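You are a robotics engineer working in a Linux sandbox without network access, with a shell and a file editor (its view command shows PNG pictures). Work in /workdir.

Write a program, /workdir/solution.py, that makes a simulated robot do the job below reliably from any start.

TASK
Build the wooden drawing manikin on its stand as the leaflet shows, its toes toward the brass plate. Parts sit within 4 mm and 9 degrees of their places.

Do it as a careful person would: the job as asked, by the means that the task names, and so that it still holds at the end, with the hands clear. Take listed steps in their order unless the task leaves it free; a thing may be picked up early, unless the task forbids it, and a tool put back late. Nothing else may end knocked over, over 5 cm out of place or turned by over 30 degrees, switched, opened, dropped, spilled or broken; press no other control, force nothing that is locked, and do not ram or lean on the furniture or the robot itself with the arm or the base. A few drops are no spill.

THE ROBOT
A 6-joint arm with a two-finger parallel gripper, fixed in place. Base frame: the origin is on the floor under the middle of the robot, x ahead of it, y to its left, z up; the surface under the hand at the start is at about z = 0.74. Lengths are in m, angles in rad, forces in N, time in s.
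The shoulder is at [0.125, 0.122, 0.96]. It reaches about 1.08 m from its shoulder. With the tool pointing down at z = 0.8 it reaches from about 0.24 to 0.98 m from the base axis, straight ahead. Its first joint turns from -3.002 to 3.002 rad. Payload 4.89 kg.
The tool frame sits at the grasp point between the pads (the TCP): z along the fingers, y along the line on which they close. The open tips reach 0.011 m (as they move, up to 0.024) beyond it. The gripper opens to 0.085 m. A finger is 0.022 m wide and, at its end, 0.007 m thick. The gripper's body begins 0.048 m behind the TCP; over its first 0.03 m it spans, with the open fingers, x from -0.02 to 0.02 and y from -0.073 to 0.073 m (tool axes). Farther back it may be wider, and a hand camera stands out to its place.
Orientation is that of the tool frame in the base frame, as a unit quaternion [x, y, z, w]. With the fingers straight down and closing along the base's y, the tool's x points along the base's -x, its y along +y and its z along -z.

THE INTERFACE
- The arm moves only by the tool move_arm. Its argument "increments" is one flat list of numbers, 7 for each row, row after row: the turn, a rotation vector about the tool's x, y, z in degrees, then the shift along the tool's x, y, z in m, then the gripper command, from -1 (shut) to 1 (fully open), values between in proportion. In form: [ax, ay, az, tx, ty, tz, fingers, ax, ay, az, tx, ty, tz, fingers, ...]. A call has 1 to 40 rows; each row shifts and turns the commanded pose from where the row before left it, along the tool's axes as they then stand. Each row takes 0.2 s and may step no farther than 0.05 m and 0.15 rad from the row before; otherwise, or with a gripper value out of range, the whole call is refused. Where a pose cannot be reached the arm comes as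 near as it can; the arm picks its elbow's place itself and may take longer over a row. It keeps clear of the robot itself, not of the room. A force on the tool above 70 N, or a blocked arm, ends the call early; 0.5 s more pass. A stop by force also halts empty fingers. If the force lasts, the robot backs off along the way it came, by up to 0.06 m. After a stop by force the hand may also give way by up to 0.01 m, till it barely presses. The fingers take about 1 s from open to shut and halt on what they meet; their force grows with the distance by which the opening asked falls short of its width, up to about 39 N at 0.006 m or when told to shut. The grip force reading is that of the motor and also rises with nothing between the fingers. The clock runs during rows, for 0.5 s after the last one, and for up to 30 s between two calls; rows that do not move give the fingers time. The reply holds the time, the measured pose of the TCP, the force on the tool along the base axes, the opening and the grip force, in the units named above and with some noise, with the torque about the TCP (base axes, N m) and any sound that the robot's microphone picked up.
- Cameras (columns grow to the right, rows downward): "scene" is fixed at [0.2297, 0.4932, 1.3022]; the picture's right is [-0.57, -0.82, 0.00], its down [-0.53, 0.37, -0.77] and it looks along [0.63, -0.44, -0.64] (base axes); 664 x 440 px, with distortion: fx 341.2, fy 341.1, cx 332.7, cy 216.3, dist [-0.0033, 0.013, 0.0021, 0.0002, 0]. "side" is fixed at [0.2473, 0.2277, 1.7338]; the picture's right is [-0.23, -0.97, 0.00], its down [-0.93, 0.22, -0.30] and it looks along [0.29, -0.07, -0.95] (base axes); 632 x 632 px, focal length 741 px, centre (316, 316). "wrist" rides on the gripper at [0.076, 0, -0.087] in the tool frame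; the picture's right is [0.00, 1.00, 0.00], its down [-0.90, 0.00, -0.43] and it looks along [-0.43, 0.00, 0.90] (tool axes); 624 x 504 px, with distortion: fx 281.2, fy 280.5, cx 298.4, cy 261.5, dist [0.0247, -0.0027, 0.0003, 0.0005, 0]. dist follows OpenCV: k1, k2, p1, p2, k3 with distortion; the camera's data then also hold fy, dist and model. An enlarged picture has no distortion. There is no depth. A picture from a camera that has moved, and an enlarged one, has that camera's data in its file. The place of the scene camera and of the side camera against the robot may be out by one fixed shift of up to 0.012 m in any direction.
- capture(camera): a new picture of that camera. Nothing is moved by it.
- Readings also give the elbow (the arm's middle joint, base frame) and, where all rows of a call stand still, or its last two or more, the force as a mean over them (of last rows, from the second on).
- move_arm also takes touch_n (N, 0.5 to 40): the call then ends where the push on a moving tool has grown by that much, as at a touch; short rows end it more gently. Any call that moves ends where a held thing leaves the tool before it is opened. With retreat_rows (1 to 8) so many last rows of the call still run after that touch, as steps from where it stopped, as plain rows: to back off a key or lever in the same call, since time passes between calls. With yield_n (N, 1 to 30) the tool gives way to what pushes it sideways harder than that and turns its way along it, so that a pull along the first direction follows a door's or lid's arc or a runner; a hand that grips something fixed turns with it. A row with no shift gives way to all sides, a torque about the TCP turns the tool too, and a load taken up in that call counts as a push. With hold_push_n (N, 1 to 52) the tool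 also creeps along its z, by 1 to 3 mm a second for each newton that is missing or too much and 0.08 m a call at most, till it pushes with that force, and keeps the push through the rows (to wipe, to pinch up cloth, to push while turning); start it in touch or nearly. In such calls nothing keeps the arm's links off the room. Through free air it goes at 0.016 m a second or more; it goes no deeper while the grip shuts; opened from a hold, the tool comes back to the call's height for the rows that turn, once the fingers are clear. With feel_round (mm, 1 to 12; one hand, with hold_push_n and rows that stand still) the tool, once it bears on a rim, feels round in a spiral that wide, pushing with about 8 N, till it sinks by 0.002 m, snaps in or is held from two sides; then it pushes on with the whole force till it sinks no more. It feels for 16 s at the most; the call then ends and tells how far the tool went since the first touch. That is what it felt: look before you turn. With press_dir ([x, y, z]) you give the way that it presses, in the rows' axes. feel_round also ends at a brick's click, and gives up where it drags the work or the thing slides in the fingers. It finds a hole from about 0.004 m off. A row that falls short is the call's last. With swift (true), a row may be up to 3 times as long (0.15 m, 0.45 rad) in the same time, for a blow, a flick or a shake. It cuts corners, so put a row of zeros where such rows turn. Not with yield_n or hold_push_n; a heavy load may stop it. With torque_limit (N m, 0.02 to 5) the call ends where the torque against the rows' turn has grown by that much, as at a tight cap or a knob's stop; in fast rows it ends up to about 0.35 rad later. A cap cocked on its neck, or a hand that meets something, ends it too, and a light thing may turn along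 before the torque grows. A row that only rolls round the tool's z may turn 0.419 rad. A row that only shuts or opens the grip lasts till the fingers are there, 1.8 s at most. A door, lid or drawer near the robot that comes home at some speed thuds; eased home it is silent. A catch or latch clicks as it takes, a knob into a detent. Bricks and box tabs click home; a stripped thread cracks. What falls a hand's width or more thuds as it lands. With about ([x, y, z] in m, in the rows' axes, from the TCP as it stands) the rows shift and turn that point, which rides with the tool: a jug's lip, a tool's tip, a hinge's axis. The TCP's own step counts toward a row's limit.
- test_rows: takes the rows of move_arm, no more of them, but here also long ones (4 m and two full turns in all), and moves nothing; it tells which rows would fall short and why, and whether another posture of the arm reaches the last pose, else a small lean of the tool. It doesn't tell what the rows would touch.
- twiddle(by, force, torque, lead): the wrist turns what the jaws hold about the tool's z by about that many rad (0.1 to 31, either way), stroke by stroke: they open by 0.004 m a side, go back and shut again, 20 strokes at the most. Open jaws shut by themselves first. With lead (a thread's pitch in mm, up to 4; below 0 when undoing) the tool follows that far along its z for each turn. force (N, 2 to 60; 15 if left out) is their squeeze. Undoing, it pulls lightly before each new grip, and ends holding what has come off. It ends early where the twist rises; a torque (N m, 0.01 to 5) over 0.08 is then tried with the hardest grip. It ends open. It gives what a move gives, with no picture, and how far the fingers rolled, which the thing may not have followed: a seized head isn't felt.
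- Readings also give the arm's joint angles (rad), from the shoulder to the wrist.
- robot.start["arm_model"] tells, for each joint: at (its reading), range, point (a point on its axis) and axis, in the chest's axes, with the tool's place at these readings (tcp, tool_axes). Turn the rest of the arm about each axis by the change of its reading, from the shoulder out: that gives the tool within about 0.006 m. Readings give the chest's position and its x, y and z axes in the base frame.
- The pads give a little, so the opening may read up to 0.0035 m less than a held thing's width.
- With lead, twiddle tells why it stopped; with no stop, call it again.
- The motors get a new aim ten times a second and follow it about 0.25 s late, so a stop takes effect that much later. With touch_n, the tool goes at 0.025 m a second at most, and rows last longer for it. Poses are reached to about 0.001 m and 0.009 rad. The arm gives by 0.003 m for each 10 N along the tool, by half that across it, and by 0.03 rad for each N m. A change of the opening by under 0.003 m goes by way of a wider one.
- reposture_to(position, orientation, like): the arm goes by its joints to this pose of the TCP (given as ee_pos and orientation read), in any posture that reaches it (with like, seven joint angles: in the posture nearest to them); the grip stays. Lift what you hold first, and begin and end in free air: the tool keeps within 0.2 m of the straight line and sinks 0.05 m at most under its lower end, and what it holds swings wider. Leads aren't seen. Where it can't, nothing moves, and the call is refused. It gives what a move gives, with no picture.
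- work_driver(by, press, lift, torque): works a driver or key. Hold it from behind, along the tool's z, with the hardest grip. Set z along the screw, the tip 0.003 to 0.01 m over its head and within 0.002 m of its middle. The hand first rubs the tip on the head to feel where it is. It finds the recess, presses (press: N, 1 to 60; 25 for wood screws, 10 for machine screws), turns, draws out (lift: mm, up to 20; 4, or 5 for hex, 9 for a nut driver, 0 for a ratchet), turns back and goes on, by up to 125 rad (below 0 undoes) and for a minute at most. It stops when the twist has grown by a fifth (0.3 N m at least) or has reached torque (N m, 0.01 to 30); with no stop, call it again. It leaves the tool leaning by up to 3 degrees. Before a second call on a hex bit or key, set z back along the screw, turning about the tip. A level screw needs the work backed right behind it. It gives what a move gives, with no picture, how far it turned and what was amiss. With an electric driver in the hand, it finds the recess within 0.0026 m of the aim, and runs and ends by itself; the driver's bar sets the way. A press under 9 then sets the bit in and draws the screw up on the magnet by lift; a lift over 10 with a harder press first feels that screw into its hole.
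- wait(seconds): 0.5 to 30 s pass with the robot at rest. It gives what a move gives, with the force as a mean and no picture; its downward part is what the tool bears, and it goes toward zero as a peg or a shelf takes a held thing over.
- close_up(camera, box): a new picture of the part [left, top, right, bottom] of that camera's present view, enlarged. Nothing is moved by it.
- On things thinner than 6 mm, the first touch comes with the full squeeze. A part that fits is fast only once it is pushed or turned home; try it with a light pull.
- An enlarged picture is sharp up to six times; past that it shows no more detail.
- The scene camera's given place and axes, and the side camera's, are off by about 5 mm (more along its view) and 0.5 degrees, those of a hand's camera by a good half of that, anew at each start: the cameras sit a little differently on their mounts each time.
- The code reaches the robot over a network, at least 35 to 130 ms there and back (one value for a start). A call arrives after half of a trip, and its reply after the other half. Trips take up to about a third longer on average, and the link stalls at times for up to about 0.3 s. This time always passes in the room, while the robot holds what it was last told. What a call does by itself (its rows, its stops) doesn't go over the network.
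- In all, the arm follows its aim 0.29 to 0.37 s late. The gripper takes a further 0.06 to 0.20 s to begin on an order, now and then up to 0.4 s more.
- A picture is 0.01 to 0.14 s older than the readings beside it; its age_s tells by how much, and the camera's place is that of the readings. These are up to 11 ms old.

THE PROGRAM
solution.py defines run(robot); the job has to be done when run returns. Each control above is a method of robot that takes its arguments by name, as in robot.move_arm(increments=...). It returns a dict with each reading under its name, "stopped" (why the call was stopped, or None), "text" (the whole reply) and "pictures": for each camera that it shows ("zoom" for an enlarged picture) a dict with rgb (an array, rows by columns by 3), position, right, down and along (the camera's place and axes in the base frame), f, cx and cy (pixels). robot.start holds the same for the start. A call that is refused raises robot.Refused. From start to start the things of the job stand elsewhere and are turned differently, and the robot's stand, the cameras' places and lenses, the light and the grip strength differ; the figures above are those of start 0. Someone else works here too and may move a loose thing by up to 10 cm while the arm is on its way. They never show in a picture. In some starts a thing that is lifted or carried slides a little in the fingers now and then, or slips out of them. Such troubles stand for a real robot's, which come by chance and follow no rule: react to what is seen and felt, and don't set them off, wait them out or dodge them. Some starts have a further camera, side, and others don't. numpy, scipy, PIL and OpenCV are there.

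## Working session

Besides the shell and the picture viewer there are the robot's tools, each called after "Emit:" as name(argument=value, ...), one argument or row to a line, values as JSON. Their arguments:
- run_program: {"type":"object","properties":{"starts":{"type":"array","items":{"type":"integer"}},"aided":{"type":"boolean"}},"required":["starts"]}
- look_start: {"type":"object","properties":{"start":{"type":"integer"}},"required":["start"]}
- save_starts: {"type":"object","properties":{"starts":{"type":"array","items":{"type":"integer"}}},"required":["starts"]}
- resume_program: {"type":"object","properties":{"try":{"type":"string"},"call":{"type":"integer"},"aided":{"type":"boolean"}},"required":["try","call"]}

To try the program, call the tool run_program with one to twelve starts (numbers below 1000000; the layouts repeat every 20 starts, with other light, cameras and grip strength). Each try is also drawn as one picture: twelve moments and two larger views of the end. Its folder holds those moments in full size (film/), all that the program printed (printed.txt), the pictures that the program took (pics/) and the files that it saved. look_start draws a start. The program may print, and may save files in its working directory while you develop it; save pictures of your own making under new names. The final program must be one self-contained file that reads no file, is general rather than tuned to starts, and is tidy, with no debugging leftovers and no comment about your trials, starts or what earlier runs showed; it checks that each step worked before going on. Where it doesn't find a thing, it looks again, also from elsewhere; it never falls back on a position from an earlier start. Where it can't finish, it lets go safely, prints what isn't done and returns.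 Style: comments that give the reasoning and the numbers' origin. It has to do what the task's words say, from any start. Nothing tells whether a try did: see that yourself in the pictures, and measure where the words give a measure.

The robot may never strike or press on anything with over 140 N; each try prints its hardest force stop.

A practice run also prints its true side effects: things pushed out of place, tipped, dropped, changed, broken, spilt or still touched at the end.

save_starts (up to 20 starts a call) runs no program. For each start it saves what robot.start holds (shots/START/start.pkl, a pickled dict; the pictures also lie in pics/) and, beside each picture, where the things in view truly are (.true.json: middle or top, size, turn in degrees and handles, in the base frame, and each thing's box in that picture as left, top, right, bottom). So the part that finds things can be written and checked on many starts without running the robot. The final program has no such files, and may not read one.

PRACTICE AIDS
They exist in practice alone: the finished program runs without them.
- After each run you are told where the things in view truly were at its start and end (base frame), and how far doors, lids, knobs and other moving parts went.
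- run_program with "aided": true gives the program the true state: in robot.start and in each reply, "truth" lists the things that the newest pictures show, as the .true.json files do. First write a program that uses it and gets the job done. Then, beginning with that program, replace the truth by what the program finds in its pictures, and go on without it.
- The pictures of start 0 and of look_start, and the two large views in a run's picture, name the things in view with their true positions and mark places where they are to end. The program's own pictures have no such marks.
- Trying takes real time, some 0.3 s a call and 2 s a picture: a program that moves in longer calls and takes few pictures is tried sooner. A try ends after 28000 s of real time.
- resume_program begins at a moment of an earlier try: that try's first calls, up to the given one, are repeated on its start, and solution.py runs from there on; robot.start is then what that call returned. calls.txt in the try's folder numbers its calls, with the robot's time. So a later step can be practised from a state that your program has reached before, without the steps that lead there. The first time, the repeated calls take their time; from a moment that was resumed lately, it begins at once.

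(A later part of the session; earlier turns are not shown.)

```bash
cd /workdir; cat src/f_plan.py
```

```text
# ---------------------------------------------------------------- keeping clear of things

FAR = 30.0          # clearances are worked out only up to this
CARRY_HEIGHT = 80   # on its way the hand stays this far over the table: over the tallest loose part, wherever it is
CARRY_STEP = 20     # for each row of 0.2 s with a part in the fingers
CUBE = np.array(list(itertools.product((-1, 1), repeat=3)))


def box_distance(points, boxes):
    """The least distance from any of the points to any of the boxes (low corner, high corner)."""
    points = points[np.all((points > boxes[:, 0].min(0) - FAR) & (points < boxes[:, 1].max(0) + FAR), axis=1)]
    if not len(points):
        return FAR
    outside = np.maximum(np.maximum(boxes[:, :1] - points, points - boxes[:, 1:]), 0)
    return min(FAR, np.sqrt((outside ** 2).sum(2).min()))


def segment_distance(points, a, b):
    share = np.clip((points - a) @ (b - a) / ((b - a) @ (b - a)), 0, 1)
    return np.linalg.norm(points - a - share[..., None] * (b - a), axis=-1)


def box_corners(boxes):
    return (boxes.mean(1)[:, None] + CUBE * (boxes[:, 1:] - boxes[:, :1]) / 2).reshape(-1, 3)


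def hand_corners(tool, gap, load=None):
    """The corners of the boxes round the hand and its load, in the base frame."""
    half = box_corners(hand_boxes(gap))
    return moved(tool, np.vstack([half, half * (1, -1, 1)] + ([moved(load.grip, box_corners(load.box))] if load else [])))


def hand_bottom(tool, gap, load=None):
    return hand_corners(tool, gap, load)[:, 2].min()


class Load:
    """A part in the fingers: grip is its pose in the tool frame."""

    def __init__(self, thing, grip, gap):
        self.thing, self.grip, self.gap = thing, grip, gap
        self.likeness = None
        self.box = np.array([[thing.shape.low, thing.shape.high]])


class Room:
    """What is known to stand on the table, and ways for the arm between those things."""

    def __init__(self, kin):
        self.kin = kin
        self.table = 740.0   # as the robot's description gives it, till the stand has been measured
        self.things = []
        self.built = []      # of these, the stand and what is on it
        self.stand = self.rack = self.leaflet = None

    def clearance(self, tool, gap, load=None, but=None, going_up=False):
        """The room left round arm, hand and load; negative out of reach. With going_up, what is lower doesn't count."""
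        q = self.kin.joints(tool)
        if q is None:
            return -1.0
        links, boxes, bottom = self.kin.chain(q)[1], hand_boxes(gap), hand_bottom(tool, gap)
        # The robot keeps hand and wrist about 200 mm from its own column, and would fall short of such a pose.
        column = moved(tool, [(0, 0, 0), (100, 0, -100), (0, 0, -self.kin.hand)]) - self.kin.chest[:3, 3]
        if np.hypot(column[:, 0], column[:, 1]).min() < 215 or bottom < self.table + 0.5:
            return -1.0
        least = FAR
        if self.leaflet:
            # The wall may be right behind the leaflet's prop, and need not be quite parallel to it.
            ends = [moved(tool, (60, 0, -110))] + [end for link in links[2:] for end in link[:2]]
            least = min(least, 170 - 45 - moved(inverse(self.leaflet.pose), ends)[:, 1].max())
        for thing in self.things:
            if thing is but or (load and thing is load.thing):
                continue
            middle, reach = thing.middle, thing.shape.radius + FAR
            near_links = [link for link in links if segment_distance(middle, *link[:2]) < reach + link[2]]
            if not near_links and np.linalg.norm(middle - moved(tool, (0, 0, -60))) > reach + 135:
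                continue
            cloud = moved(thing.pose, thing.shape.cloud)
            if going_up:
                cloud = cloud[cloud[:, 2] > bottom - 0.8]
            if not len(cloud):
                continue
            points = moved(inverse(tool), cloud)
            if load:
                least = min(least, box_distance(moved(inverse(load.grip), points), load.box))
            points[:, 1] = np.abs(points[:, 1])
            least = min(least, box_distance(points, boxes))
            for a, b, radius in near_links:
                least = min(least, segment_distance(cloud[::3], a, b).min() - radius - 10)
        return least

    def keeps_off(self, tool, gap):
        """Whether the hand would be clear of the stand even if someone had shifted it by 100 mm."""
        points = hand_corners(tool, gap) - self.stand.pose[:3, 3]
        built = np.vstack([thing.corners for thing in self.built]) - self.stand.pose[:3, 3]
        built = built[built[:, 2] > points[:, 2].min() - 15]
        if not len(built):
            return True
        points = points[points[:, 2] < built[:, 2].max() + 15]
        return np.hypot(points[:, 0], points[:, 1]).min() > np.hypot(built[:, 0], built[:, 1]).max() + 115

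    def passable(self, tool, gap, load=None):
        return hand_bottom(tool, gap, load) > self.table + CARRY_HEIGHT - 5 and self.clearance(tool, gap, load) > 18

    def way_out(self, corners, gap, load, step):
        """The poses through corners, of which the first may be close to things and the last is in open space; or None.
        A pause at each corner keeps the lagging arm from cutting it."""
        least = np.clip(self.clearance(corners[0], gap, load, going_up=True) - 1.5, -0.5, 12)
        poses = [corners[0]]
        if not self.passable(corners[-1], gap, load):
            return None
        for a, b in zip(corners, corners[1:]):
            if apart(a, b)[0] > 1:
                leg = line(a, b, step)
                if any(self.clearance(pose, gap, load, going_up=b[2, 3] > a[2, 3] - 1) <= least for pose in leg):
                    return None
                poses += leg + [b] * 2
        return poses

    def exits(self, pose, top, gap):
        """Ways for the empty hand from pose to open space at the height top: straight up, or first a little away
        from the stand; and then as far from the stand as is needed."""
        away = unit((moved(pose, (0, 0, -80)) - self.stand.pose[:3, 3]) * (1, 1, 0) + 1e-6)
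        inward = unit((self.kin.chest[:3, 3] - pose[:3, 3]) * (1, 1, 0))
        for aside in (pose, shift(*away * 60) @ pose):
            # Far out, the arm gets higher only by drawing in.
            lifts = [shift(*inward * distance + (0, 0, max(0, top - pose[2, 3]))) @ aside for distance in range(0, 200, 20)]
            raised = next((lift for lift in lifts if self.kin.joints(lift) is not None), pose)
            outs = [shift(*away * distance) @ raised for distance in range(0, 240, 30)]
            outside = next((out for out in outs if self.keeps_off(out, gap)), None)
            way = outside is not None and self.way_out([pose, aside, raised, outside], gap, None, 45)
            if way:
                yield way

    def swings(self, a, b):
        """Ways from a to b: one swing of the joints, or two that go wider round the robot's column."""
        direct = self.kin.swing(a, b, 45)
        if direct:
            yield direct
            middle = direct[len(direct) // 2]
            middle = shift(*unit((middle[:3, 3] - self.kin.chest[:3, 3]) * (1, 1, 0)) * 130) @ middle
            halves = self.kin.swing(a, middle, 45), self.kin.swing(middle, b, 45)
            if all(halves):
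                yield halves[0] + halves[1]

    def routes(self, start, goal, gaps):
        """Clear ways for the empty hand, the lowest first. Each is two lists of poses: through open space, and in
        to the goal. gaps are the fingers' openings for the two."""
        for top in np.arange(min(start[2, 3], goal[2, 3]), self.table + 560, 35):
            outs = list(self.exits(start, top, gaps[0]))
            ins = list(self.exits(goal, top, gaps[1])) if outs else []
            for out, back in itertools.product(outs, ins):
                for across in self.swings(out[-1], back[-1]):
                    if all(self.keeps_off(pose, gaps[0]) and self.passable(pose, gaps[0]) for pose in across):
                        yield out[1:] + across, back[-2::-1]

    def glide(self, a, b, via, load):
        """Clear poses that take the load level and straight from a over the points via to b; or None.
        The hand turns as in a swing of the joints."""
        qa, qb, middle = self.kin.joints(a), self.kin.joints(b), moved(load.grip, load.thing.shape.middle)
        corners = np.array([moved(a, middle)[:2], *via, moved(b, middle)[:2]])
        lengths = np.r_[0, np.cumsum(np.linalg.norm(np.diff(corners, axis=0), axis=1))]
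        count = max(len(self.kin.swing(a, b, 45)), int(lengths[-1] / CARRY_STEP) + 1)
        bottom, poses = hand_bottom(a, load.gap, load), [a]
        for share in np.arange(1, count + 1) / count:
            turn = frame(self.kin.chain(qa + (qb - qa) * share)[0][:3, :3])
            place = [np.interp(share * lengths[-1], lengths, values) for values in corners.T] - moved(turn, middle)[:2]
            pose = shift(*place, bottom - hand_bottom(turn, load.gap, load)) @ turn
            if not self.passable(pose, load.gap, load) or np.abs(self.kin.joints(pose) - self.kin.joints(poses[-1])).max() > 0.5:
                return None
            poses += line(poses[-1], pose, 1.5 * CARRY_STEP)
        return poses[1:]

    def carries(self, start, goal, load):
        """Clear ways with a part in the fingers, as routes gives them. A part that falls from high up or near the
        table's front edge ends on the floor, so those come first that are low, short and not in front of the stand."""
        gap, stand = load.gap, self.stand.pose[:2, 3]
        front = -self.leaflet.pose[:2, 1]
        around = [moved(about("z", angle), (1, 0, 0))[:2] for angle in range(0, 360, 30)]
        offsets = [np.zeros(2)] + [way * distance for distance in (50, 100, 160) for way in around]
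        vias = [[]] + [[stand + way * distance] for distance in (90, 130, 180) for way in around]
        bottoms = [hand_bottom(pose, gap, load) for pose in (start, goal)]

        def corners(end, top, offset):
            """From the start (0) or the goal (1): up and then aside, or aside and then down."""
            pose, rise = (start, goal)[end], top - bottoms[end]
            return [pose, shift(0, 0, rise) @ pose if rise > 30 else shift(*offset, 0) @ pose, shift(*offset, rise) @ pose]

        @functools.cache
        def way_out(end, top, index):
            return self.way_out(corners(end, top, offsets[index]), gap, load, CARRY_STEP)

        def risk(points):
            points = np.array(points)
            weights = points[:, 2] - self.table + 2 * np.maximum(0, (points[:, :2] - stand) @ front)
            return np.linalg.norm(np.diff(points, axis=0), axis=1) @ (weights[1:] + weights[:-1])

        plans = []
        for top in [self.table + CARRY_HEIGHT + more for more in (0, 40, 100, 170, 240, 320)] + bottoms:
            out = next(filter(None, (way_out(0, top, index) for index in range(len(offsets)))), None)
            for index, offset in enumerate(offsets if out else []):
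                last = [pose[:3, 3] for pose in corners(1, top, offset)[::-1]]
                plans += [(risk([start[:3, 3], out[-1][:3, 3], *[(*point, last[0][2]) for point in via], *last]),
                           out, top, index, via) for via in vias]
        for _, out, top, index, via in sorted(plans, key=lambda plan: plan[0]):
            back = way_out(1, top, index)
            across = back and self.glide(out[-1], back[-1], via, load)
            if across:
                yield out[1:] + across, back[-2::-1]


# ---------------------------------------------------------------- choosing a grip

ANY = range(0, 180, 15)
# Where a part may be gripped: (the point between the pads, its width there, headings of the closing line, a cost).
# Flat or long faces come first, as they turn a part square to the pads and keep it from tipping.
GRIP_SITES = {
    "foot": [((0, -11.55, 7), 46.7, [90], 0), ((0, -22, 7), 21.6, [0], 25)],
    "shin": [((0, 0, 43), 19.6, ANY, 0)],
    "thigh": [((0, 0, 36), 24.7, ANY, 0)],
    "pelvis": [((0, 0, 9), 32.2, [90], 0), ((0, 0, 9), 57.9, [0], 40)],
    "waist ball": [((0, 0, 9), 26.4, [90], 0), ((0, 0, 9), 26.4, ANY, 20)],
    "chest": [((0, 0, 35), 33.9, [90], 0), ((0, 0, 54), 13.4, [0], 90)],
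    "head": [((0, 0, 22), 28.6, ANY, 0)],
    "upper arm": [((26, 0, 7.6), 15, [90], 0), ((0, 0, 6), 21.9, [75, 90, 105], 30), ((24.7, 0, 7), 71.3, [0], 70)],
    "forearm": [((0, 0, 15), 14.9, [90], 0), ((0, 0, 15), 14.9, [60, 75, 105, 120], 10), ((0, 0, 12), 14.9, ANY, 40)],
}
PITCHES = sorted({*range(-180, 180, 10), *range(-135, 180, 90), -35, 35})
# Where on the pads (x, z in the tool frame) the site may lie, the best first.
PAD_SPOTS = sorted(itertools.product((0, -3, 3, -6, 6, -8, 8), np.arange(6, 22, 1.5)),
                   key=lambda spot: np.hypot(2 * spot[0], spot[1] - 5))
TIP_CLEARANCE = 1.8   # of the fingertips over what a part stands on: the arm's 1 mm of error, and some to spare


class Grip:
    """A way to hold a part: tool is the TCP's pose in the part's frame."""

    def __init__(self, tool, width, cost):
        self.tool, self.width, self.cost = tool, width, cost


def grips(thing):
    """All the grips that suit a part as it lies, whatever stands around it."""
    shape, pose = thing.shape, thing.pose
    ground, up = moved(pose, shape.corners)[:, 2].min(), pose[2, :3]
    for site, width, headings, cost in GRIP_SITES[thing.kind]:
        boxes = hand_boxes(width + 2)
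        for heading, side, pitch in itertools.product(headings, (0, 180), PITCHES):
            turn = pointing(heading + 90 + side, pitch)
            slant = lean_of(pose @ turn @ about("x", 180))
            if slant > 52 or abs(up @ turn[:3, 1]) > 0.2:
                continue
            # The pads' middle, 5 mm beyond the TCP, holds best. Near the table only their lower corner gets to the site.
            lift = ground + TIP_CLEARANCE - hand_bottom(pose @ shift(*site) @ turn, width - 2)
            for x, z in PAD_SPOTS:
                if z > fingertip(width) - 3 or up @ turn[:3, :3] @ (x, 0, z) > -lift:
                    continue
                tool = shift(*site) @ turn @ shift(-x, 0, -z)
                points = moved(inverse(tool), shape.cloud)
                points[:, 1] = np.abs(points[:, 1])
                if box_distance(points, boxes[:3]) > 0.2 and box_distance(points, boxes[3:]) > 2.5:
                    yield Grip(tool, width, cost + 0.015 * slant ** 2 + 0.1 * x ** 2)
                    break


def crowding(clearance):
    """The cost of little room: 2 mm is the least that the arm's error allows, 12 mm is as good as free."""
    return 100 * np.exp(-clearance / 3.5) if clearance > 2 else np.inf
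```

```bash
cd /workdir; cat src/g_find.py
```

```text
# ---------------------------------------------------------------- finding things in pictures

def shades(view):
    """Yellowness and redness as shares of the brightness, so that a shadow changes neither; and the brightness."""
    yellow, red, bright = cv2.split(tones(cv2.GaussianBlur(view.rgb.astype(np.float32), (0, 0), 1)))
    return yellow / (bright + 20), red / (bright + 20), bright


def on_plane(view, camera, pixel, height):
    ray = camera[:3, :3] @ view.rays(np.array([pixel]))[0]
    return camera[:3, 3] + ray * (height - camera[2, 3]) / min(ray[2], -1e-6)


def sample(view, camera, picture, points):
    """What picture, made from view, holds at an array of points (rows, columns, 3); 0 outside it."""
    at = view.pixels(moved(inverse(camera), points)).astype(np.float32)
    return cv2.remap(picture.astype(np.float32), at, None, cv2.INTER_LINEAR)


def level_grid(middle, half, step):
    x, y = np.meshgrid(*[np.arange(-half, half + step, step)] * 2)
    return np.dstack([x, y, 0 * x]) + middle


def hidden(view, camera, things):
    """Where the fingers and these things are in the picture."""
    return silhouette(view, camera, posed(things) + [(piece, view.tool) for piece in finger_pieces(round(view.gap))])


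def spot_stand(views, mount, table):
    """The middle of the stand's disc, the only dark red one of that size, or None."""
    radius = np.linalg.norm(level_grid((0, 0, 0), 96, 3), axis=2)
    disc, ring = radius < 69, (radius > 72) & (radius < 90)
    kernel = (disc / disc.sum() - ring / ring.sum()).astype(np.float32)
    found = []
    for view in views:
        camera = view.tool @ mount
        yellow, red, _ = shades(view)
        grid = level_grid((*camera[:2, 3], table + 18), 600, 3)
        score = cv2.filter2D(sample(view, camera, red - yellow > 0.2, grid), -1, kernel)
        found.append((score.max(), grid.reshape(-1, 3)[score.argmax()]))
    best, middle = max(found, key=lambda peak: peak[0], default=(0, None))
    if best < 0.45:   # plate, rod, gloss and what is built on it hide up to half of it
        return None
    return np.mean([peak for score, peak in found if score > 0.85 * best and np.linalg.norm(peak - middle) < 30], 0)


def stand_pose(views, mount, middle, table):
    """The stand's rough pose: turned so that its plate, yellow or glaring white, covers what is least red."""
    plate = level_grid((0, -50, 0), 16, 2)[6:11]
    yaws, scores = np.arange(0, 360, 3), 0
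    for view in views:
        yellow, red, _ = shades(view)
        points = np.array([moved(upright(middle, yaw), plate + (0, 0, 2)).reshape(-1, 3) for yaw in yaws])
        scores = scores + np.minimum(sample(view, view.tool @ mount, yellow - red, points), -0.1).mean(1)
    return upright((*middle[:2], table), yaws[np.argmax(scores)]) @ shift(0, 6, 0)


def table_colour(views, mount, middle):
    """The colour round the stand. The table is grey, so this tells the camera's cast."""
    angle = np.linspace(0, 2 * np.pi, 200)
    ring = np.array([np.c_[np.cos(angle), np.sin(angle), 0 * angle] * radius for radius in (85, 95, 105)]) + middle
    colours = np.vstack([sample(view, view.tool @ mount, view.rgb, ring).reshape(-1, 3) for view in views])
    colours = colours[(colours.min(1) > 70) & (colours.max(1) < 235)]
    return np.median(colours / colours.mean(1, keepdims=True), axis=0) if len(colours) else np.ones(3)


def triangulated(views, mount):
    """Points in space, from the features that pairs of views share."""
    sift, matcher, found, points = cv2.SIFT_create(contrastThreshold=0.02), cv2.BFMatcher(), [], [np.zeros((0, 3))]
    for view in views:
        camera = view.tool @ mount
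        keys, marks = sift.detectAndCompute(cv2.cvtColor(view.rgb, cv2.COLOR_RGB2GRAY), 1 - hidden(view, camera, []))
        if len(keys) > 1:
            rays = view.rays(np.array([key.pt for key in keys])) @ camera[:3, :3].T
            found.append((camera[:3, 3], rays / np.linalg.norm(rays, axis=1, keepdims=True), marks))
    for (a, rays_a, marks_a), (b, rays_b, marks_b) in itertools.combinations(found, 2):
        pairs = np.array([(m.queryIdx, m.trainIdx) for m, n in matcher.knnMatch(marks_a, marks_b, k=2)
                          if m.distance < 0.85 * n.distance]).reshape(-1, 2).astype(int)
        u, v = rays_a[pairs[:, 0]], rays_b[pairs[:, 1]]
        cosine = (u * v).sum(1)
        on_u = a + u * ((u @ (b - a) - cosine * (v @ (b - a))) / (1 - cosine ** 2 + 1e-9))[:, None]
        on_v = b + v * np.maximum(((on_u - b) * v).sum(1), 0)[:, None]
        # The rays must meet within what 0.4 degrees of error in the mount allow, at an angle of 8 degrees or more.
        points.append(on_u[(np.linalg.norm(on_u - on_v, axis=1) < 5) & (cosine < 0.99)])
    return np.vstack(points)


def spot_leaflet(views, mount, stand):
    """The pose of the leaflet behind the stand, a leaning sheet full of print; and how much of its width was seen."""
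    points = triangulated(views, mount) - stand
    points = points[(points[:, 2] > 15) & (points[:, 2] < 280) & (np.linalg.norm(points[:, :2], axis=1) < 700)]
    best = np.zeros(len(points), bool), 0
    # Its front faces the robot's side, and the stand is in front of it.
    for yaw in np.degrees(np.arctan2(stand[1], stand[0])) - 90 + np.arange(-70, 70):
        along, back, up = moved(about("z", -yaw), points).T
        foot = back - LEAFLET_LEAN * up
        for at in range(80, 600, 4):
            on = (abs(foot - at) < 8) & (abs(along) < 550)
            if on.sum() > best[0].sum():
                best = on, yaw
    on, yaw = best
    if on.sum() < 15 or np.ptp(points[on, 2]) < 60:
        return None, 0
    along, back, up = moved(about("z", -yaw), points[on]).T
    middle = max(along, key=lambda x: (abs(along - x) < 200).sum())
    ends = np.percentile(along[abs(along - middle) < 300], [1, 99])
    return upright(stand, yaw) @ shift(ends.mean(), np.median(back - LEAFLET_LEAN * up), 0), ends[1] - ends[0]


def spot_rack(view, camera, table):
    """The pose of the rack, a blue board of 180 x 120 mm, or None."""
    yellow, red, _ = shades(view)
    grid = level_grid((*camera[:2, 3], table + 10), 500, 2)
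    # Yellowness plus 1.6 times redness is red less blue.
    blue = (sample(view, camera, yellow + 1.6 * red < -0.11, grid) > 0.5).astype(np.uint8)
    blue = cv2.morphologyEx(cv2.morphologyEx(blue, cv2.MORPH_OPEN, np.ones((3, 3))), cv2.MORPH_CLOSE, np.ones((9, 9)))
    for contour in cv2.findContours(blue, cv2.RETR_EXTERNAL, cv2.CHAIN_APPROX_SIMPLE)[0]:
        (x, y), (a, b), angle = cv2.minAreaRect(contour * 2)
        if abs(max(a, b) - 180) < 15 and abs(min(a, b) - 120) < 15 and cv2.contourArea(contour * 2) > 0.6 * a * b:
            return upright((*grid[0, 0, :2] + (x, y), table), angle + 90 * (a < b))
    return None


def wood_mask(view, zoom, stand=0):
    """Where wood shows, at zoom pixels to the mm; within the mask stand, which is dark wood itself, only pale wood."""
    yellow, red, bright = shades(view)
    dark = red - yellow > 0.2
    # The paint specks on table and rack are yellow too, but greenish.
    pale = (yellow > 0.075) & (red > -0.02) & ~dark
    # A flat top in full light glares cream or white: it is brighter than all that is more than 35 mm wide round it.
    glare = (cv2.morphologyEx(bright, cv2.MORPH_TOPHAT, np.ones((int(35 * zoom),) * 2)) > 14) \
        & ((bright > 225) | (bright > 180) & (yellow > 0.035) & (red > -0.04))
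    wood = (pale | glare | dark & (stand == 0)).astype(np.uint8)
    return cv2.morphologyEx(cv2.morphologyEx(wood, cv2.MORPH_OPEN, np.ones((3, 3))), cv2.MORPH_CLOSE, np.ones((3, 3)))


def centroid(mask):
    moments = cv2.moments(mask)
    return np.array([moments["m10"], moments["m01"]]) / max(moments["m00"], 1e-9)


# The ways in which a part can lie: which of its axes is then roughly up. Its first is the way that it sits.
LYING = {"foot": ["+z", "+x", "-x", "-z"], "shin": ["+z", "+y"], "thigh": ["+z", "+y"], "pelvis": ["+z", "+y", "-z"],
         "waist ball": ["+z", "+y", "+x"], "chest": ["+z", "+y"], "head": ["+z", "+y"],
         "upper arm": ["+z", "+y", "-y"], "forearm": ["+z", "+y"]}


@functools.cache
def rests(kind):
    """The poses in which a part lies still on the plane z = 0, its centre of mass over the origin."""
    shape, poses = SHAPES[kind], []
    corners = shape.corners - shape.mass_centre
    for sign, axis in LYING[kind]:
        up = np.eye(3)["xyz".index(axis)] * (1 if sign == "+" else -1)
        pose = frame(Rotation.align_vectors([[0, 0, 1]], [up])[0].as_matrix())
        for _ in range(100):   # tip it by half degrees for as long as that lowers it
            pose = max([pose] + [about(tip, angle) @ pose for tip in "xy" for angle in (-0.5, 0.5)],
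                       key=lambda tipped: moved(tipped, corners)[:, 2].min())
        poses.append(shift(0, 0, -moved(pose, corners)[:, 2].min()) @ pose @ shift(*-shape.mass_centre))
    return poses


def overlap(view, camera, thing, patch, covered):
    mask = silhouette(view, camera, posed([thing])) & ~covered
    return cv2.countNonZero(mask & patch) / cv2.countNonZero(mask | patch)


def guesses(view, camera, patch, covered, kinds, ground):
    """The parts that the mask patch may be, lying at the height ground."""
    middle, area, found = centroid(patch), cv2.countNonZero(patch), []
    for kind in kinds:
        for rest in rests(kind):
            height = ground + moved(rest, SHAPES[kind].mass_centre)[2]
            spot, turned_ways = on_plane(view, camera, middle, height), []
            for yaw in range(0, 360 // len(ALIKE[kind]) if lean_of(rest) < 5 else 360, 10):
                thing = Thing(kind, upright((*spot[:2], ground), yaw) @ rest)
                mask = silhouette(view, camera, posed([thing])) & ~covered
                if not 0.45 < cv2.countNonZero(mask) / area < 2.2:
                    break
                thing.pose = shift(*spot - on_plane(view, camera, centroid(mask), height)) @ thing.pose
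                turned_ways.append((overlap(view, camera, thing, patch, covered), yaw, thing))
            kept = []
            for share, yaw, thing in sorted(turned_ways, key=lambda way: -way[0]):
                if all(abs(wrapped(yaw - other)) > 25 and share > better - 0.06 for better, other, _ in kept):
                    kept.append((share, yaw, thing))
            found += kept
    best = max([0.75] + [share for share, _, _ in found])
    return [thing for share, _, thing in found if share > best - 0.15]


def presence(view, camera, thing, things):
    """The share of a part's silhouette that is wood in the picture; 1 where too little of it is in view to tell."""
    at = view.pixels(moved(inverse(camera), thing.corners))
    if at.min() < 0 or np.any(at.max(0) >= view.size):
        return 1.0
    mask = silhouette(view, camera, posed([thing]))
    free = mask & ~hidden(view, camera, [other for other in things if other is not thing and other.kind != "rack"])
    if cv2.countNonZero(free) < 0.6 * cv2.countNonZero(mask):
        return 1.0
    wood = wood_mask(view, view.f / np.linalg.norm(thing.middle - camera[:3, 3]))
    return cv2.countNonZero(free & wood) / cv2.countNonZero(free)
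```

```bash
cd /workdir; cat src/h_look.py
```

```text
# ---------------------------------------------------------------- looking round

SURVEY_HEIGHT = 1130   # of the TCP: the fingertips then pass 100 mm over the leaflet, the tallest thing on the table
KIT = ["foot", "shin", "thigh", "upper arm", "forearm"] * 2 + ["pelvis", "waist ball", "chest", "head"]


def bearing_of(point):
    return np.degrees(np.arctan2(point[1], point[0]))


class Lookout:
    """Moves the hand's camera about and keeps the room's record of where things are."""

    def __init__(self, robot):
        self.arm = Arm(robot)
        self.room = Room(self.arm.kin)
        self.load = None
        self.missing = list(KIT)   # the kinds of the parts whose place is not known

    @property
    def loose(self):
        return [thing for thing in self.room.things if thing.kind in KIT and thing not in self.room.built
                and not (self.load and thing is self.load.thing)]

    def forget(self, thing):
        self.room.things.remove(thing)
        self.missing.append(thing.kind)

    # ------------------------------------------------------------ pictures

    def way_to(self, goal, opening=None):
        """The best way to goal that the robot itself agrees to, as Room.routes gives them; or None."""
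        arm, room = self.arm, self.room
        ways = room.carries(arm.aim, goal, self.load) if self.load else room.routes(arm.aim, goal, (arm.gap, opening or arm.gap))
        return next((way for way in itertools.islice(ways, 6) if arm.allows(way[0] + way[1])), None)

    def view_from(self, point, choices, ray=(0, 0, 1)):
        """Go to the first free place of choices (distance, azimuth, tilt) that has point on that ray of the camera."""
        arm, room = self.arm, self.room
        for distance, azimuth, tilt in choices:
            turn = pointing(azimuth, tilt)
            goal = shift(*point - moved(turn @ arm.mount, unit(ray) * distance)) @ turn
            lower = shift(0, 0, -20) @ goal
            if room.keeps_off(lower, arm.gap) and room.passable(lower, arm.gap, self.load) \
                    and room.clearance(goal, arm.gap, self.load) > 25 and (way := self.way_to(goal)):
                arm.travel(way[0] + way[1])
                return True
        return False

    def zoom(self, points):
        """A picture that these points just fill, enlarged at most the six times that stay sharp."""
        lens = self.arm.lens
        size = np.array(lens["rgb"].shape[1::-1])
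        local = moved(inverse(self.arm.pose @ self.arm.mount), points)
        at = lens["f"] * local[:, :2] / np.maximum(local[:, 2:], 10) + [lens["cx"], lens["cy"]]
        low, high = np.clip(at.min(0), 0, size), np.clip(at.max(0), 0, size)
        half = size / 2 * np.clip(((high - low + 24) / size).max(), 1 / 6, 1)
        middle = np.clip((low + high) / 2, half, size - half)
        return self.arm.picture(tuple(np.round(np.r_[middle - half, middle + half])))

    def tiles(self):
        """The upper three fifths of the picture, which the fingers leave free, in two halves that overlap."""
        height, width = self.arm.lens["rgb"].shape[:2]
        return [self.arm.picture((left * width, 0, (left + 0.6) * width, 0.6 * height)) for left in (0, 0.4)]

    def fit(self, things, views, freedom, doubt, pivot=None, **more):
        if self.load and self.load.thing not in things:
            self.load.thing.pose = views[0].tool @ self.load.grip
        others = [thing for thing in self.room.things if thing not in things]
        pivot = upright(things[0].pose[:3, 3], 0) if pivot is None else pivot
        return Fit(things, others, views, self.arm.mount, pivot, freedom, doubt, **more)

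    def refit(self, thing, views, doubt):
        """Fit a part that lies loose. One on its side may have rolled or may lean on something."""
        tipping = (0.05, 0, 0) if lean_of(thing.pose) < 5 else (0.3, 4, 4)
        return self.fit([thing], views, (doubt, doubt, *tipping, 6), doubt,
                        upright(moved(thing.pose, thing.shape.mass_centre), 0))

    # ------------------------------------------------------------ the stand and what stands round it

    def sweep(self):
        """Pictures from high up across what lies ahead of the robot; if more are asked for, to the sides too."""
        arm = self.arm
        arm.go(shift(0, 0, SURVEY_HEIGHT - arm.aim[2, 3]) @ arm.aim, 40)
        ahead = [(15, 180, 0), (15, 180, 35), (-17, 180, 35), (-17, 180, 0), (-50, 180, 0), (-50, 180, 35)]
        aside = [(-45, 130, 15), (-30, 180, -15), (-15, 130, 20), (-15, 230, 20), (0, 180, -15), (15, 230, 15)]
        for stops in (ahead[::1 if bearing_of(arm.aim[:3, 3]) > -17 else -1], aside):
            views = []
            for bearing, azimuth, tilt in stops:
                way = arm.kin.swing(arm.aim, about("z", bearing) @ shift(540, 0, SURVEY_HEIGHT) @ pointing(azimuth, tilt), 45)
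                if way:
                    arm.travel(way)
                    views.append(arm.picture())
            yield views

    def find_scene(self):
        """The stand, the leaflet and, if it shows, the rack: roughly, but enough to keep clear of them."""
        arm, room, views = self.arm, self.room, []
        for more in self.sweep():
            views += more
            middle = spot_stand(views, arm.mount, room.table)
            if middle is None:
                continue
            foot = np.r_[middle[:2], room.table]
            leaflet, width = spot_leaflet(views, arm.mount, foot)
            if width < 340:   # its print is 380 mm wide, so a part of it was out of the pictures
                facing = bearing_of(foot if leaflet is None else moved(leaflet, (0, 75, 0)))
                for turn in (-10, 10):
                    way = arm.kin.swing(arm.aim, about("z", facing + turn) @ shift(540, 0, SURVEY_HEIGHT)
                                        @ pointing(180 - 1.5 * turn, 35), 45)
                    if way and abs(facing + 17) < 50:
                        arm.travel(way)
                        views.append(arm.picture())
                leaflet, width = spot_leaflet(views, arm.mount, foot)
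            if leaflet is not None:
                break
        else:
            raise Hopeless("the stand and its leaflet are not to be seen")
        arm.cast = table_colour(views, arm.mount, foot)
        views = [view.without(arm.cast) for view in views]
        room.stand, room.leaflet = Thing("stand", stand_pose(views, arm.mount, middle, room.table)), Thing("leaflet", leaflet)
        room.things += [room.stand, room.leaflet]
        self.room.built = [room.stand]
        self.note_rack(views)

    def note_rack(self, views):
        """Put the rack on record if it shows. If it has been shifted, so have the parts on it."""
        room = self.room
        poses = [pose for view in views if (pose := spot_rack(view, view.tool @ self.arm.mount, room.table)) is not None]
        if not poses or room.rack and apart(poses[0], room.rack.pose)[0] < 15:
            return
        for thing in self.loose if room.rack else []:
            if self.ground_at(thing.middle) == room.table + 12:
                self.forget(thing)
        if room.rack:
            room.things.remove(room.rack)
        room.rack = Thing("rack", poses[0])
        room.things.append(room.rack)

    def view_stand(self):
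        """Pictures of the stand from all round: steep and flat in turn, and high and low in the picture."""
        stand, views = self.room.stand, []
        for turn, tilt, row in ((60, 25, 0), (120, -10, 0.15), (180, 45, -0.4), (240, -10, 0), (300, 35, -0.3)):
            choices = [(distance, bearing_of(stand.middle) + turn, lean)
                       for distance in range(240, 500, 30) for lean in (tilt, tilt - 15)]
            if self.view_from(moved(stand.pose, (0, 0, 40)), choices, (0, -0.35 if self.load else row, 1)):
                views += [self.zoom(moved(stand.pose, stand.shape.pieces[0].points)), self.arm.picture()]
        return views

    def move_built(self, change):
        for thing in self.room.built:
            thing.pose = change @ thing.pose

    def respot_stand(self, views):
        """Put the stand's rough pose on record, if it shows in these views."""
        arm, room = self.arm, self.room
        middle = spot_stand(views, arm.mount, room.table)
        if middle is not None:
            self.move_built(stand_pose(views, arm.mount, middle, room.table) @ inverse(room.stand.pose))
        return middle is not None

    def measure_stand(self, calibrate=False):
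        """The stand's exact pose from all round. With calibrate, also the table's height and the camera's true mount."""
        arm, room = self.arm, self.room
        for turn in (180, 130, 230, 180):
            choices = [(distance, bearing_of(room.stand.middle) + turn, 15) for distance in (560, 520, 480)]
            if self.view_from(room.stand.pose[:3, 3], choices, (0, -0.35, 1)):
                self.respot_stand([arm.picture()])
            views = self.view_stand()
            if len(views) < 6 or not self.respot_stand(views):
                continue
            fit = self.fit(room.built, views, (6, 6, 1 if calibrate else 0.01, 0, 0, 6), 8,
                           mount_freedom=(4, 0.4) if calibrate else (0, 0))
            # If the stand was shifted between two views, some of them disagree with the rest.
            if fit.match > 0.6 and fit.worst > 0.45:
                self.move_built(fit.change)
                arm.mount, room.table = fit.mount, room.stand.pose[2, 3]
                return
        raise Hopeless("the stand is not to be found")

    def stand_has_moved(self):
        """Whether the stand is no longer where it was, by what shows of it from here. If so, find it again."""
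        room = self.room
        fit = self.fit(room.built, [self.arm.picture()], (3, 3, 0.05, 0, 0, 2), 3)
        distance, angle = apart(room.stand.pose, fit.change @ room.stand.pose)
        # One slanting view of a part of it may be off by 5 mm or 2 degrees.
        if fit.points < 40 or fit.match > 0.45 and distance < 5.5 and angle < 3.5:
            return False
        self.measure_stand()
        return True

    # ------------------------------------------------------------ loose parts

    def spots(self):
        """Places that cover the strip of table before the leaflet; a scan takes in about 600 x 350 mm."""
        room = self.room
        x = moved(inverse(room.leaflet.pose), room.stand.middle)[0]
        return [moved(room.leaflet.pose, (x + along, -out, 0)) for out, alongs in
                ((220, (-250, 20, 290)), (360, (250, -30, -300)), (80, (-350, -50, 250)), (250, (480, -550)))
                for along in alongs]

    def look_down_on(self, spot, turn=0):
        """From about 450 mm over the spot, with the spot amid the free part of the picture."""
        facing = yaw_of(self.room.leaflet.pose) - 90 + turn
        choices = [(distance, azimuth, tilt) for tilt in (0, 12, 25) for distance in (480, 430)
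                   for azimuth in (facing, bearing_of(spot) + 180 + turn)]
        return self.view_from(np.r_[spot[:2], self.room.table], choices, (0, -0.35, 1))

    def patches(self, view):
        """The patches of wood that nothing known accounts for, as (mask, place, area); and what is accounted for."""
        room, camera = self.room, view.tool @ self.arm.mount
        known = [(piece, pose) for piece, pose in posed(room.things) if piece.colour != "blue"
                 and piece is not room.stand.shape.pieces[0]]
        zoom = view.f / (camera[2, 3] - room.table)
        margin = cv2.getStructuringElement(cv2.MORPH_ELLIPSE, (int(2 * zoom) * 2 + 1,) * 2)
        covered = cv2.dilate(silhouette(view, camera, known) | hidden(view, camera, []), margin)
        stand = cv2.dilate(silhouette(view, camera, posed([room.stand])), margin, iterations=2)
        found = []
        wood = wood_mask(view, zoom, stand) & ~covered
        for contour in cv2.findContours(wood, cv2.RETR_EXTERNAL, cv2.CHAIN_APPROX_NONE)[0]:
            if contour.min() > 1 and np.all(contour.max(0) < view.size - 2) and cv2.contourArea(contour) > 40:
                mask = cv2.drawContours(np.zeros_like(covered), [contour], -1, 1, cv2.FILLED) & ~covered
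                place = on_plane(view, camera, centroid(mask), room.table + 25)
                x, y, z = moved(inverse(camera), place)
                found.append((mask, place, cv2.countNonZero(mask) * (z / view.f) ** 2 * z / np.linalg.norm((x, y, z))))
        # From a forearm seen end on, 15 mm across, to the chest seen flat; and not behind the leaflet's foot.
        return [patch for patch in found if 110 < patch[2] < 5000
                and moved(inverse(room.leaflet.pose), patch[1])[1] < 200], covered

    def ground_at(self, place):
        """The height of what a part at this place lies on: rack, stand or table."""
        room = self.room
        if np.all(abs(moved(inverse(room.rack.pose), place)[:2]) < (90, 60)):
            return room.table + 12
        return room.table + 20 * (np.linalg.norm((place - moved(room.stand.pose, (0, -6, 0)))[:2]) < 68)

    def identify(self, view, place):
        """If a missing part fits the patch at this place, seen in view and then from one side, put it on record."""
        room, camera = self.room, view.tool @ self.arm.mount
        found, covered = self.patches(view)
        found = [patch for patch in found if np.linalg.norm(patch[1] - place) < 20]
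        if not found:
            return
        patch, place, _ = max(found, key=lambda patch: patch[2])
        ground = self.ground_at(place)
        things = guesses(view, camera, patch, covered, sorted(set(self.missing)), ground)
        if not things:
            return
        # From above alone, a foot or a pelvis on its head looks like one that is upright, a thigh like the ball.
        place = np.r_[place[:2], ground + 20]
        views = [view] + self.side_view(place, unit(camera[:3, 3] - place))
        best, part = 2.2, None   # outline, edges and the other view must agree by about three quarters
        for thing in things:
            fit = self.refit(thing, views, 3)
            thing.pose = fit.change @ thing.pose
            score = overlap(view, camera, thing, patch, covered) + fit.match + 0.05 * (lean_of(thing.pose) < 5) \
                + presence(views[-1], views[-1].tool @ self.arm.mount, thing, room.things)
            if score > best:
                best, part = score, thing
        if part:
            if part.kind == "forearm" and ground == room.table + 12 and lean_of(part.pose) < 5:
                # Its hand shows its turn only roughly, but it is packed square to the rack.
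                part.pose = upright(part.pose[:3, 3], yaw_of(room.rack.pose))
            self.missing.remove(part.kind)
            room.things.append(part)

    def side_view(self, place, seen_from):
        """A list of one picture of this place, slanting by 30 degrees from another side than before; or of none."""
        room, now = self.room, yaw_of(self.arm.aim @ about("x", 180))

        def awkwardness(azimuth):
            way = moved(about("z", azimuth) @ about("y", 30), (0, 0, 1))
            blocked = first_hit(posed(room.things), place + 280 * way, CUBE * 10 - 280 * way)
            in_front = sum(posed(room.things)[i][0].colour in ("steel", "wood", "paper") for i in blocked if i >= 0)
            return abs(wrapped(azimuth - now)) + 300 * (way @ seen_from > 0.92) + 50 * in_front

        azimuths = sorted(now + np.arange(0, 360, 30), key=awkwardness)
        choices = [(distance, azimuth, 18) for some in (azimuths[:6], azimuths) for distance in (280, 360, 440) for azimuth in some]
        return [self.zoom(place + CUBE * (50, 50, 35))] if self.view_from(place, choices, (0, -0.25, 1)) else []

    def scan(self, spot, turn=0):
        """Look down on a spot: strike off the parts that are no longer there, and identify what is new."""
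        if not self.look_down_on(spot, turn):
            return
        if self.arm.gap < OPEN - 5:
            self.arm.fingers(OPEN)
        room, views = self.room, self.tiles()
        self.note_rack(views)
        if room.rack and np.linalg.norm(room.rack.middle - spot) < 150:
            fit = self.fit([room.rack], views, (6, 6, 0.01, 0, 0, 3), 10)
            room.rack.pose = fit.change @ room.rack.pose if fit.match > 0.6 else room.rack.pose
        for view in views:
            for thing in self.loose:
                if presence(view, view.tool @ self.arm.mount, thing, room.things) < 0.5:
                    self.forget(thing)
        places = []
        for view in views if room.rack and self.missing else []:
            for _, place, _ in self.patches(view)[0]:
                if np.linalg.norm((place - spot)[:2]) < 330 and all(np.linalg.norm(place - p) > 15 for p in places):
                    places.append(place)
        for view, place in [(self.zoom(place + CUBE * (55, 55, 25)), place) for place in places]:
            self.identify(view, place)

    def search(self, kind, near=None):
        """Look for the missing parts: first near a place, then all over. If one of this kind is not known by
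        then, go on from other sides."""
        room = self.room
        for spot in self.spots():
            if not room.rack:
                self.scan(spot)
        if not room.rack:
            raise Hopeless("the rack is not to be seen")
        if near is None:
            stops = [(room.rack.middle, 0)] + [(spot, 0) for spot in self.spots()[1:]]
        else:
            stops = [(near, 0), (near + (60, 0, 0), 70)] \
                + [(spot, 0) for spot in sorted(self.spots(), key=lambda spot: np.linalg.norm(spot - near))]
        for round_stops in (stops, [(spot + (40, 40, 0), -60) for spot in self.spots()[:9]], stops):
            for spot, turn in round_stops:
                self.scan(spot, turn)
                if not self.missing:
                    return
            if kind in [thing.kind for thing in self.loose]:
                return
            # One part that was taken for another keeps that other from being found, so begin afresh.
            for thing in self.loose if round_stops is not stops else []:
                self.forget(thing)
        raise Hopeless(f"the {kind} is not to be found")
```

```bash
cd /workdir; cat src/i_hand.py
```

```text
# ---------------------------------------------------------------- handling parts

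SLACK = 9.0   # the fingers open this much wider than a part to go round it or to let it go


class Handler(Lookout):
    """Chooses grips, and picks parts up, carries them and sets them down."""

    def __init__(self, robot):
        super().__init__(robot)
        self.misses = []   # poses of the tool at which something has failed

    def free_spots(self, room_needed):
        """Places on the table with that much room round them, in among the things and so well inside its edges."""
        room = self.room
        things = [thing for thing in room.things if not (self.load and thing is self.load.thing)]
        corners = [thing.middle for thing in things] + [moved(room.leaflet.pose, (x, -60, 0)) for x in (-200, 0, 200)]
        spots = [a * t + b * (1 - t) for a, b in itertools.combinations(corners, 2) for t in (0.2, 0.35, 0.5, 0.65, 0.8)]
        cloud = np.vstack([moved(thing.pose, thing.shape.cloud[::5])[:, :2] for thing in things])
        free = []
        for spot in sorted(spots, key=lambda spot: np.linalg.norm((spot - room.stand.middle)[:2])):
            if np.linalg.norm(cloud - spot[:2], axis=1).min() > room_needed \
                    and all(np.linalg.norm(other[:2] - spot[:2]) > 50 for other in free):
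                free.append(np.r_[spot[:2], room.table])
        return free

    def resting_places(self, kind, rest, count=4):
        """Poses in which a part may be set down on the table."""
        return [upright(spot, yaw) @ rest for spot in self.free_spots(SHAPES[kind].radius + 30)[:count]
                for yaw in range(0, 360, 30)]

    # ------------------------------------------------------------ choosing

    def room_cost(self, tool, width, thing):
        """The cost of having the hand at tool, shut on thing and open round it; infinite where it can't be."""
        there, above = self.room.kin.joints(tool), self.room.kin.joints(shift(0, 0, 70) @ tool)
        if there is None or above is None or lean_of(tool @ about("x", 180)) > 56:
            return np.inf
        cost = crowding(self.room.clearance(tool, width + SLACK, but=thing, going_up=True))
        if cost < np.inf:
            cost = max(cost, crowding(self.room.clearance(tool, width, but=thing, going_up=True)))
        tried = sum(np.hypot(*(tool - miss)[:2, 3]) < 20 and apart(tool, miss)[1] < 25 for miss in self.misses)
        # Near the ends of their ranges, the elbow and the last joint would leave no room for corrections.
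        return cost + 60 * tried + 200 * max(0, there[2] - 2.55, above[2] - 2.55) + 20 * max(0, abs(above[5]) - 2.6)

    def best_grip(self, thing, ends):
        """The best (cost, grip, end) for taking thing to one of the poses in ends, or None."""
        joints, known, best = self.room.kin.joints, {}, None

        def cost_at(tool, width):
            key = (np.round(tool, 2) + 0.0).tobytes()
            if key not in known:
                known[key] = self.room_cost(tool, width, thing)
            return known[key]

        for grip in sorted(grips(thing), key=lambda grip: grip.cost) if ends else []:
            if best and grip.cost >= best[0]:
                break
            start = thing.pose @ grip.tool
            cost = grip.cost + cost_at(start, grip.width)
            if cost == np.inf or (best and cost >= best[0]):
                continue
            for end in ends:
                total = cost + cost_at(end @ grip.tool, grip.width)
                if total < np.inf:
                    total += np.abs(joints(end @ grip.tool) - joints(start)).max()
                    if best is None or total < best[0]:
                        best = total, grip, end
        return best

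    def best_end(self, ends):
        """The one of ends to which the part, as it lies in the fingers, is best taken; or None."""
        load, joints = self.load, self.room.kin.joints
        costs = [self.room_cost(end @ inverse(load.grip), load.gap, load.thing) for end in ends]
        costs = [cost + 3 * np.abs(joints(end @ inverse(load.grip)) - self.arm.joints).max()
                 if cost < np.inf else cost for cost, end in zip(costs, ends)]
        return ends[np.argmin(costs)] if min(costs, default=np.inf) < np.inf else None

    def last_grips(self, kind, goal, thing=None):
        """The grips on an upright part that suit the pose goal, as (cost, grip), the best first."""
        found = [(grip.cost + self.room_cost(goal @ grip.tool, grip.width, thing), grip)
                 for grip in grips(Thing(kind, np.eye(4)))]
        return sorted(found, key=lambda pair: pair[0])

    def halfway(self, thing, goal):
        """For a part that no grip takes to goal: a (cost, grip, end) that sets it down where one does.
        One that can't be stood up at once is first laid on its side in the open."""
        for rest in sorted(rests(thing.kind), key=lean_of):
            places = self.resting_places(thing.kind, rest)
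            if lean_of(rest) < 5:
                last = self.last_grips(thing.kind, goal, thing)[:4]
                last = [grip for cost, grip in last if cost < last[0][0] + 15]
                places = [place for place in places
                          if any(self.room_cost(place @ grip.tool, grip.width, thing) < 10 for grip in last)]
            plan = self.best_grip(thing, places)
            if plan:
                return plan
        return None

    # ------------------------------------------------------------ picking and carrying

    def load_has_slid(self):
        """Whether the part has slid in the fingers since the last look. If so, put its new grip on record."""
        arm, load = self.arm, self.load
        if arm.gap < load.gap - 6:
            raise Trouble(f"the {load.thing.kind} is no longer held")
        view = self.zoom((moved(arm.pose @ load.grip, load.thing.shape.corners[::3])[:, None] + CUBE * 5).reshape(-1, 3))
        grip = load.likeness.new_grip(view) if load.likeness else load.grip
        if grip is not None:
            load.grip, load.likeness = grip, Likeness(view, arm.mount, load.thing, grip)
        load.thing.pose = arm.pose @ load.grip
        return grip is not None

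    def reach(self, goal_now, opening=None):
        """Go to the pose that goal_now() gives. It is asked anew if the stand is shifted or the load slides."""
        arm, room = self.arm, self.room
        for _ in range(8):
            goal = goal_now()
            if self.load and np.all(np.less(apart(arm.aim, goal), (30, 25))):
                across, inward = [], line(arm.aim, goal, 6)
            elif way := self.way_to(goal, opening):
                across, inward = way
            else:
                self.misses.append(goal)
                if np.allclose(goal_now(), goal):
                    break
                continue
            # The hand stops for a look before it comes near the stand, before it goes in, and at the goal.
            far = len(list(itertools.takewhile(lambda pose: room.keeps_off(pose, arm.gap), across)))
            for leg in (across[:far], across[far:], inward):
                if leg is inward and opening:
                    arm.fingers(opening)
                if leg:
                    arm.travel(leg)
                    slid = self.load and self.load_has_slid()
                    if not room.keeps_off(goal, arm.gap) and self.stand_has_moved() or slid:
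                        break
            else:
                return
        raise Trouble("there is no clear way")

    def over(self, thing, grip):
        """The pose straight above a grip from which the camera sees the part between the open fingers."""
        tool = thing.pose @ grip.tool
        top = max(thing.corners[:, 2].max() + 15, self.room.table + CARRY_HEIGHT)
        return shift(0, 0, top - hand_bottom(tool, grip.width)) @ tool

    def take(self, thing, grip):
        """Take hold of a part where it lies."""
        arm = self.arm
        self.reach(lambda: self.over(thing, grip), grip.width + SLACK)
        fit = self.refit(thing, [self.zoom(thing.corners)], 3)
        if fit.match < 0.55:
            raise Lost(thing, "is not where it was")
        thing.pose = fit.change @ thing.pose
        above, tool = self.over(thing, grip), thing.pose @ grip.tool
        arm.go(above)
        blocked = arm.feel(tool, 6)
        if not blocked:
            arm.fingers(0)
        if blocked or abs(arm.gap - grip.width) > 3:
            arm.fingers(grip.width + SLACK)
            arm.go(above, 10)
            raise Lost(thing, "was not caught between the fingers")
        # The pads centre the part between them and turn it square; along them it stays where it stood.
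        x, _, z = (inverse(arm.pose) @ tool)[:3, 3]
        self.load = Load(thing, shift(x, 0, z) @ inverse(grip.tool), arm.gap)
        self.load_has_slid()

    def lift(self, height=16):
        """Slowly, which draws a limb off its 10 mm peg on the rack."""
        self.arm.go(shift(0, 0, height) @ self.arm.aim, 4)

    # ------------------------------------------------------------ setting down

    def let_go(self, end):
        arm, load = self.arm, self.load
        arm.fingers(load.gap + SLACK)
        self.load, load.thing.pose = None, end
        # Straight up, till the fingertips are past the part and the camera sees all of it.
        arm.go(shift(0, 0, max(35, load.thing.corners[:, 2].max() + 6 - hand_bottom(arm.aim, arm.gap))) @ arm.aim, 9)

    def set_down(self, ends):
        """Put the part on the table, in the best of the poses in ends."""
        arm, load, end = self.arm, self.load, None

        def hover():
            nonlocal end
            end = self.best_end(ends)
            if end is None:
                raise Trouble(f"the {load.thing.kind} has slid too far in the fingers")
            return shift(0, 0, 25) @ end @ inverse(load.grip)

        self.reach(hover)
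        tool = end @ inverse(load.grip)
        arm.feel(shift(0, 0, -6) @ tool, 2, 2)
        self.let_go(shift(*(arm.pose[:3, 3] - tool[:3, 3]) * (1, 1, 0)) @ end)
        fit = self.refit(load.thing, [self.zoom(load.thing.corners)], 3)
        if fit.match < 0.55:
            raise Lost(load.thing, "did not stay where it was set down")
        load.thing.pose = fit.change @ load.thing.pose

    def put_aside(self):
        """Put the part on the table in the most upright way that its grip allows; else just as it hangs."""
        arm, thing = self.arm, self.load.thing
        for rest in sorted(rests(thing.kind), key=lean_of):
            ends = self.resting_places(thing.kind, rest, 6)
            if self.best_end(ends) is not None:
                return self.set_down(ends)
        lowest = min(thing.corners[:, 2].min(), hand_bottom(arm.pose, arm.gap) - TIP_CLEARANCE)
        self.set_down(self.resting_places(thing.kind, shift(*-thing.middle[:2], -lowest) @ thing.pose, 6))
```

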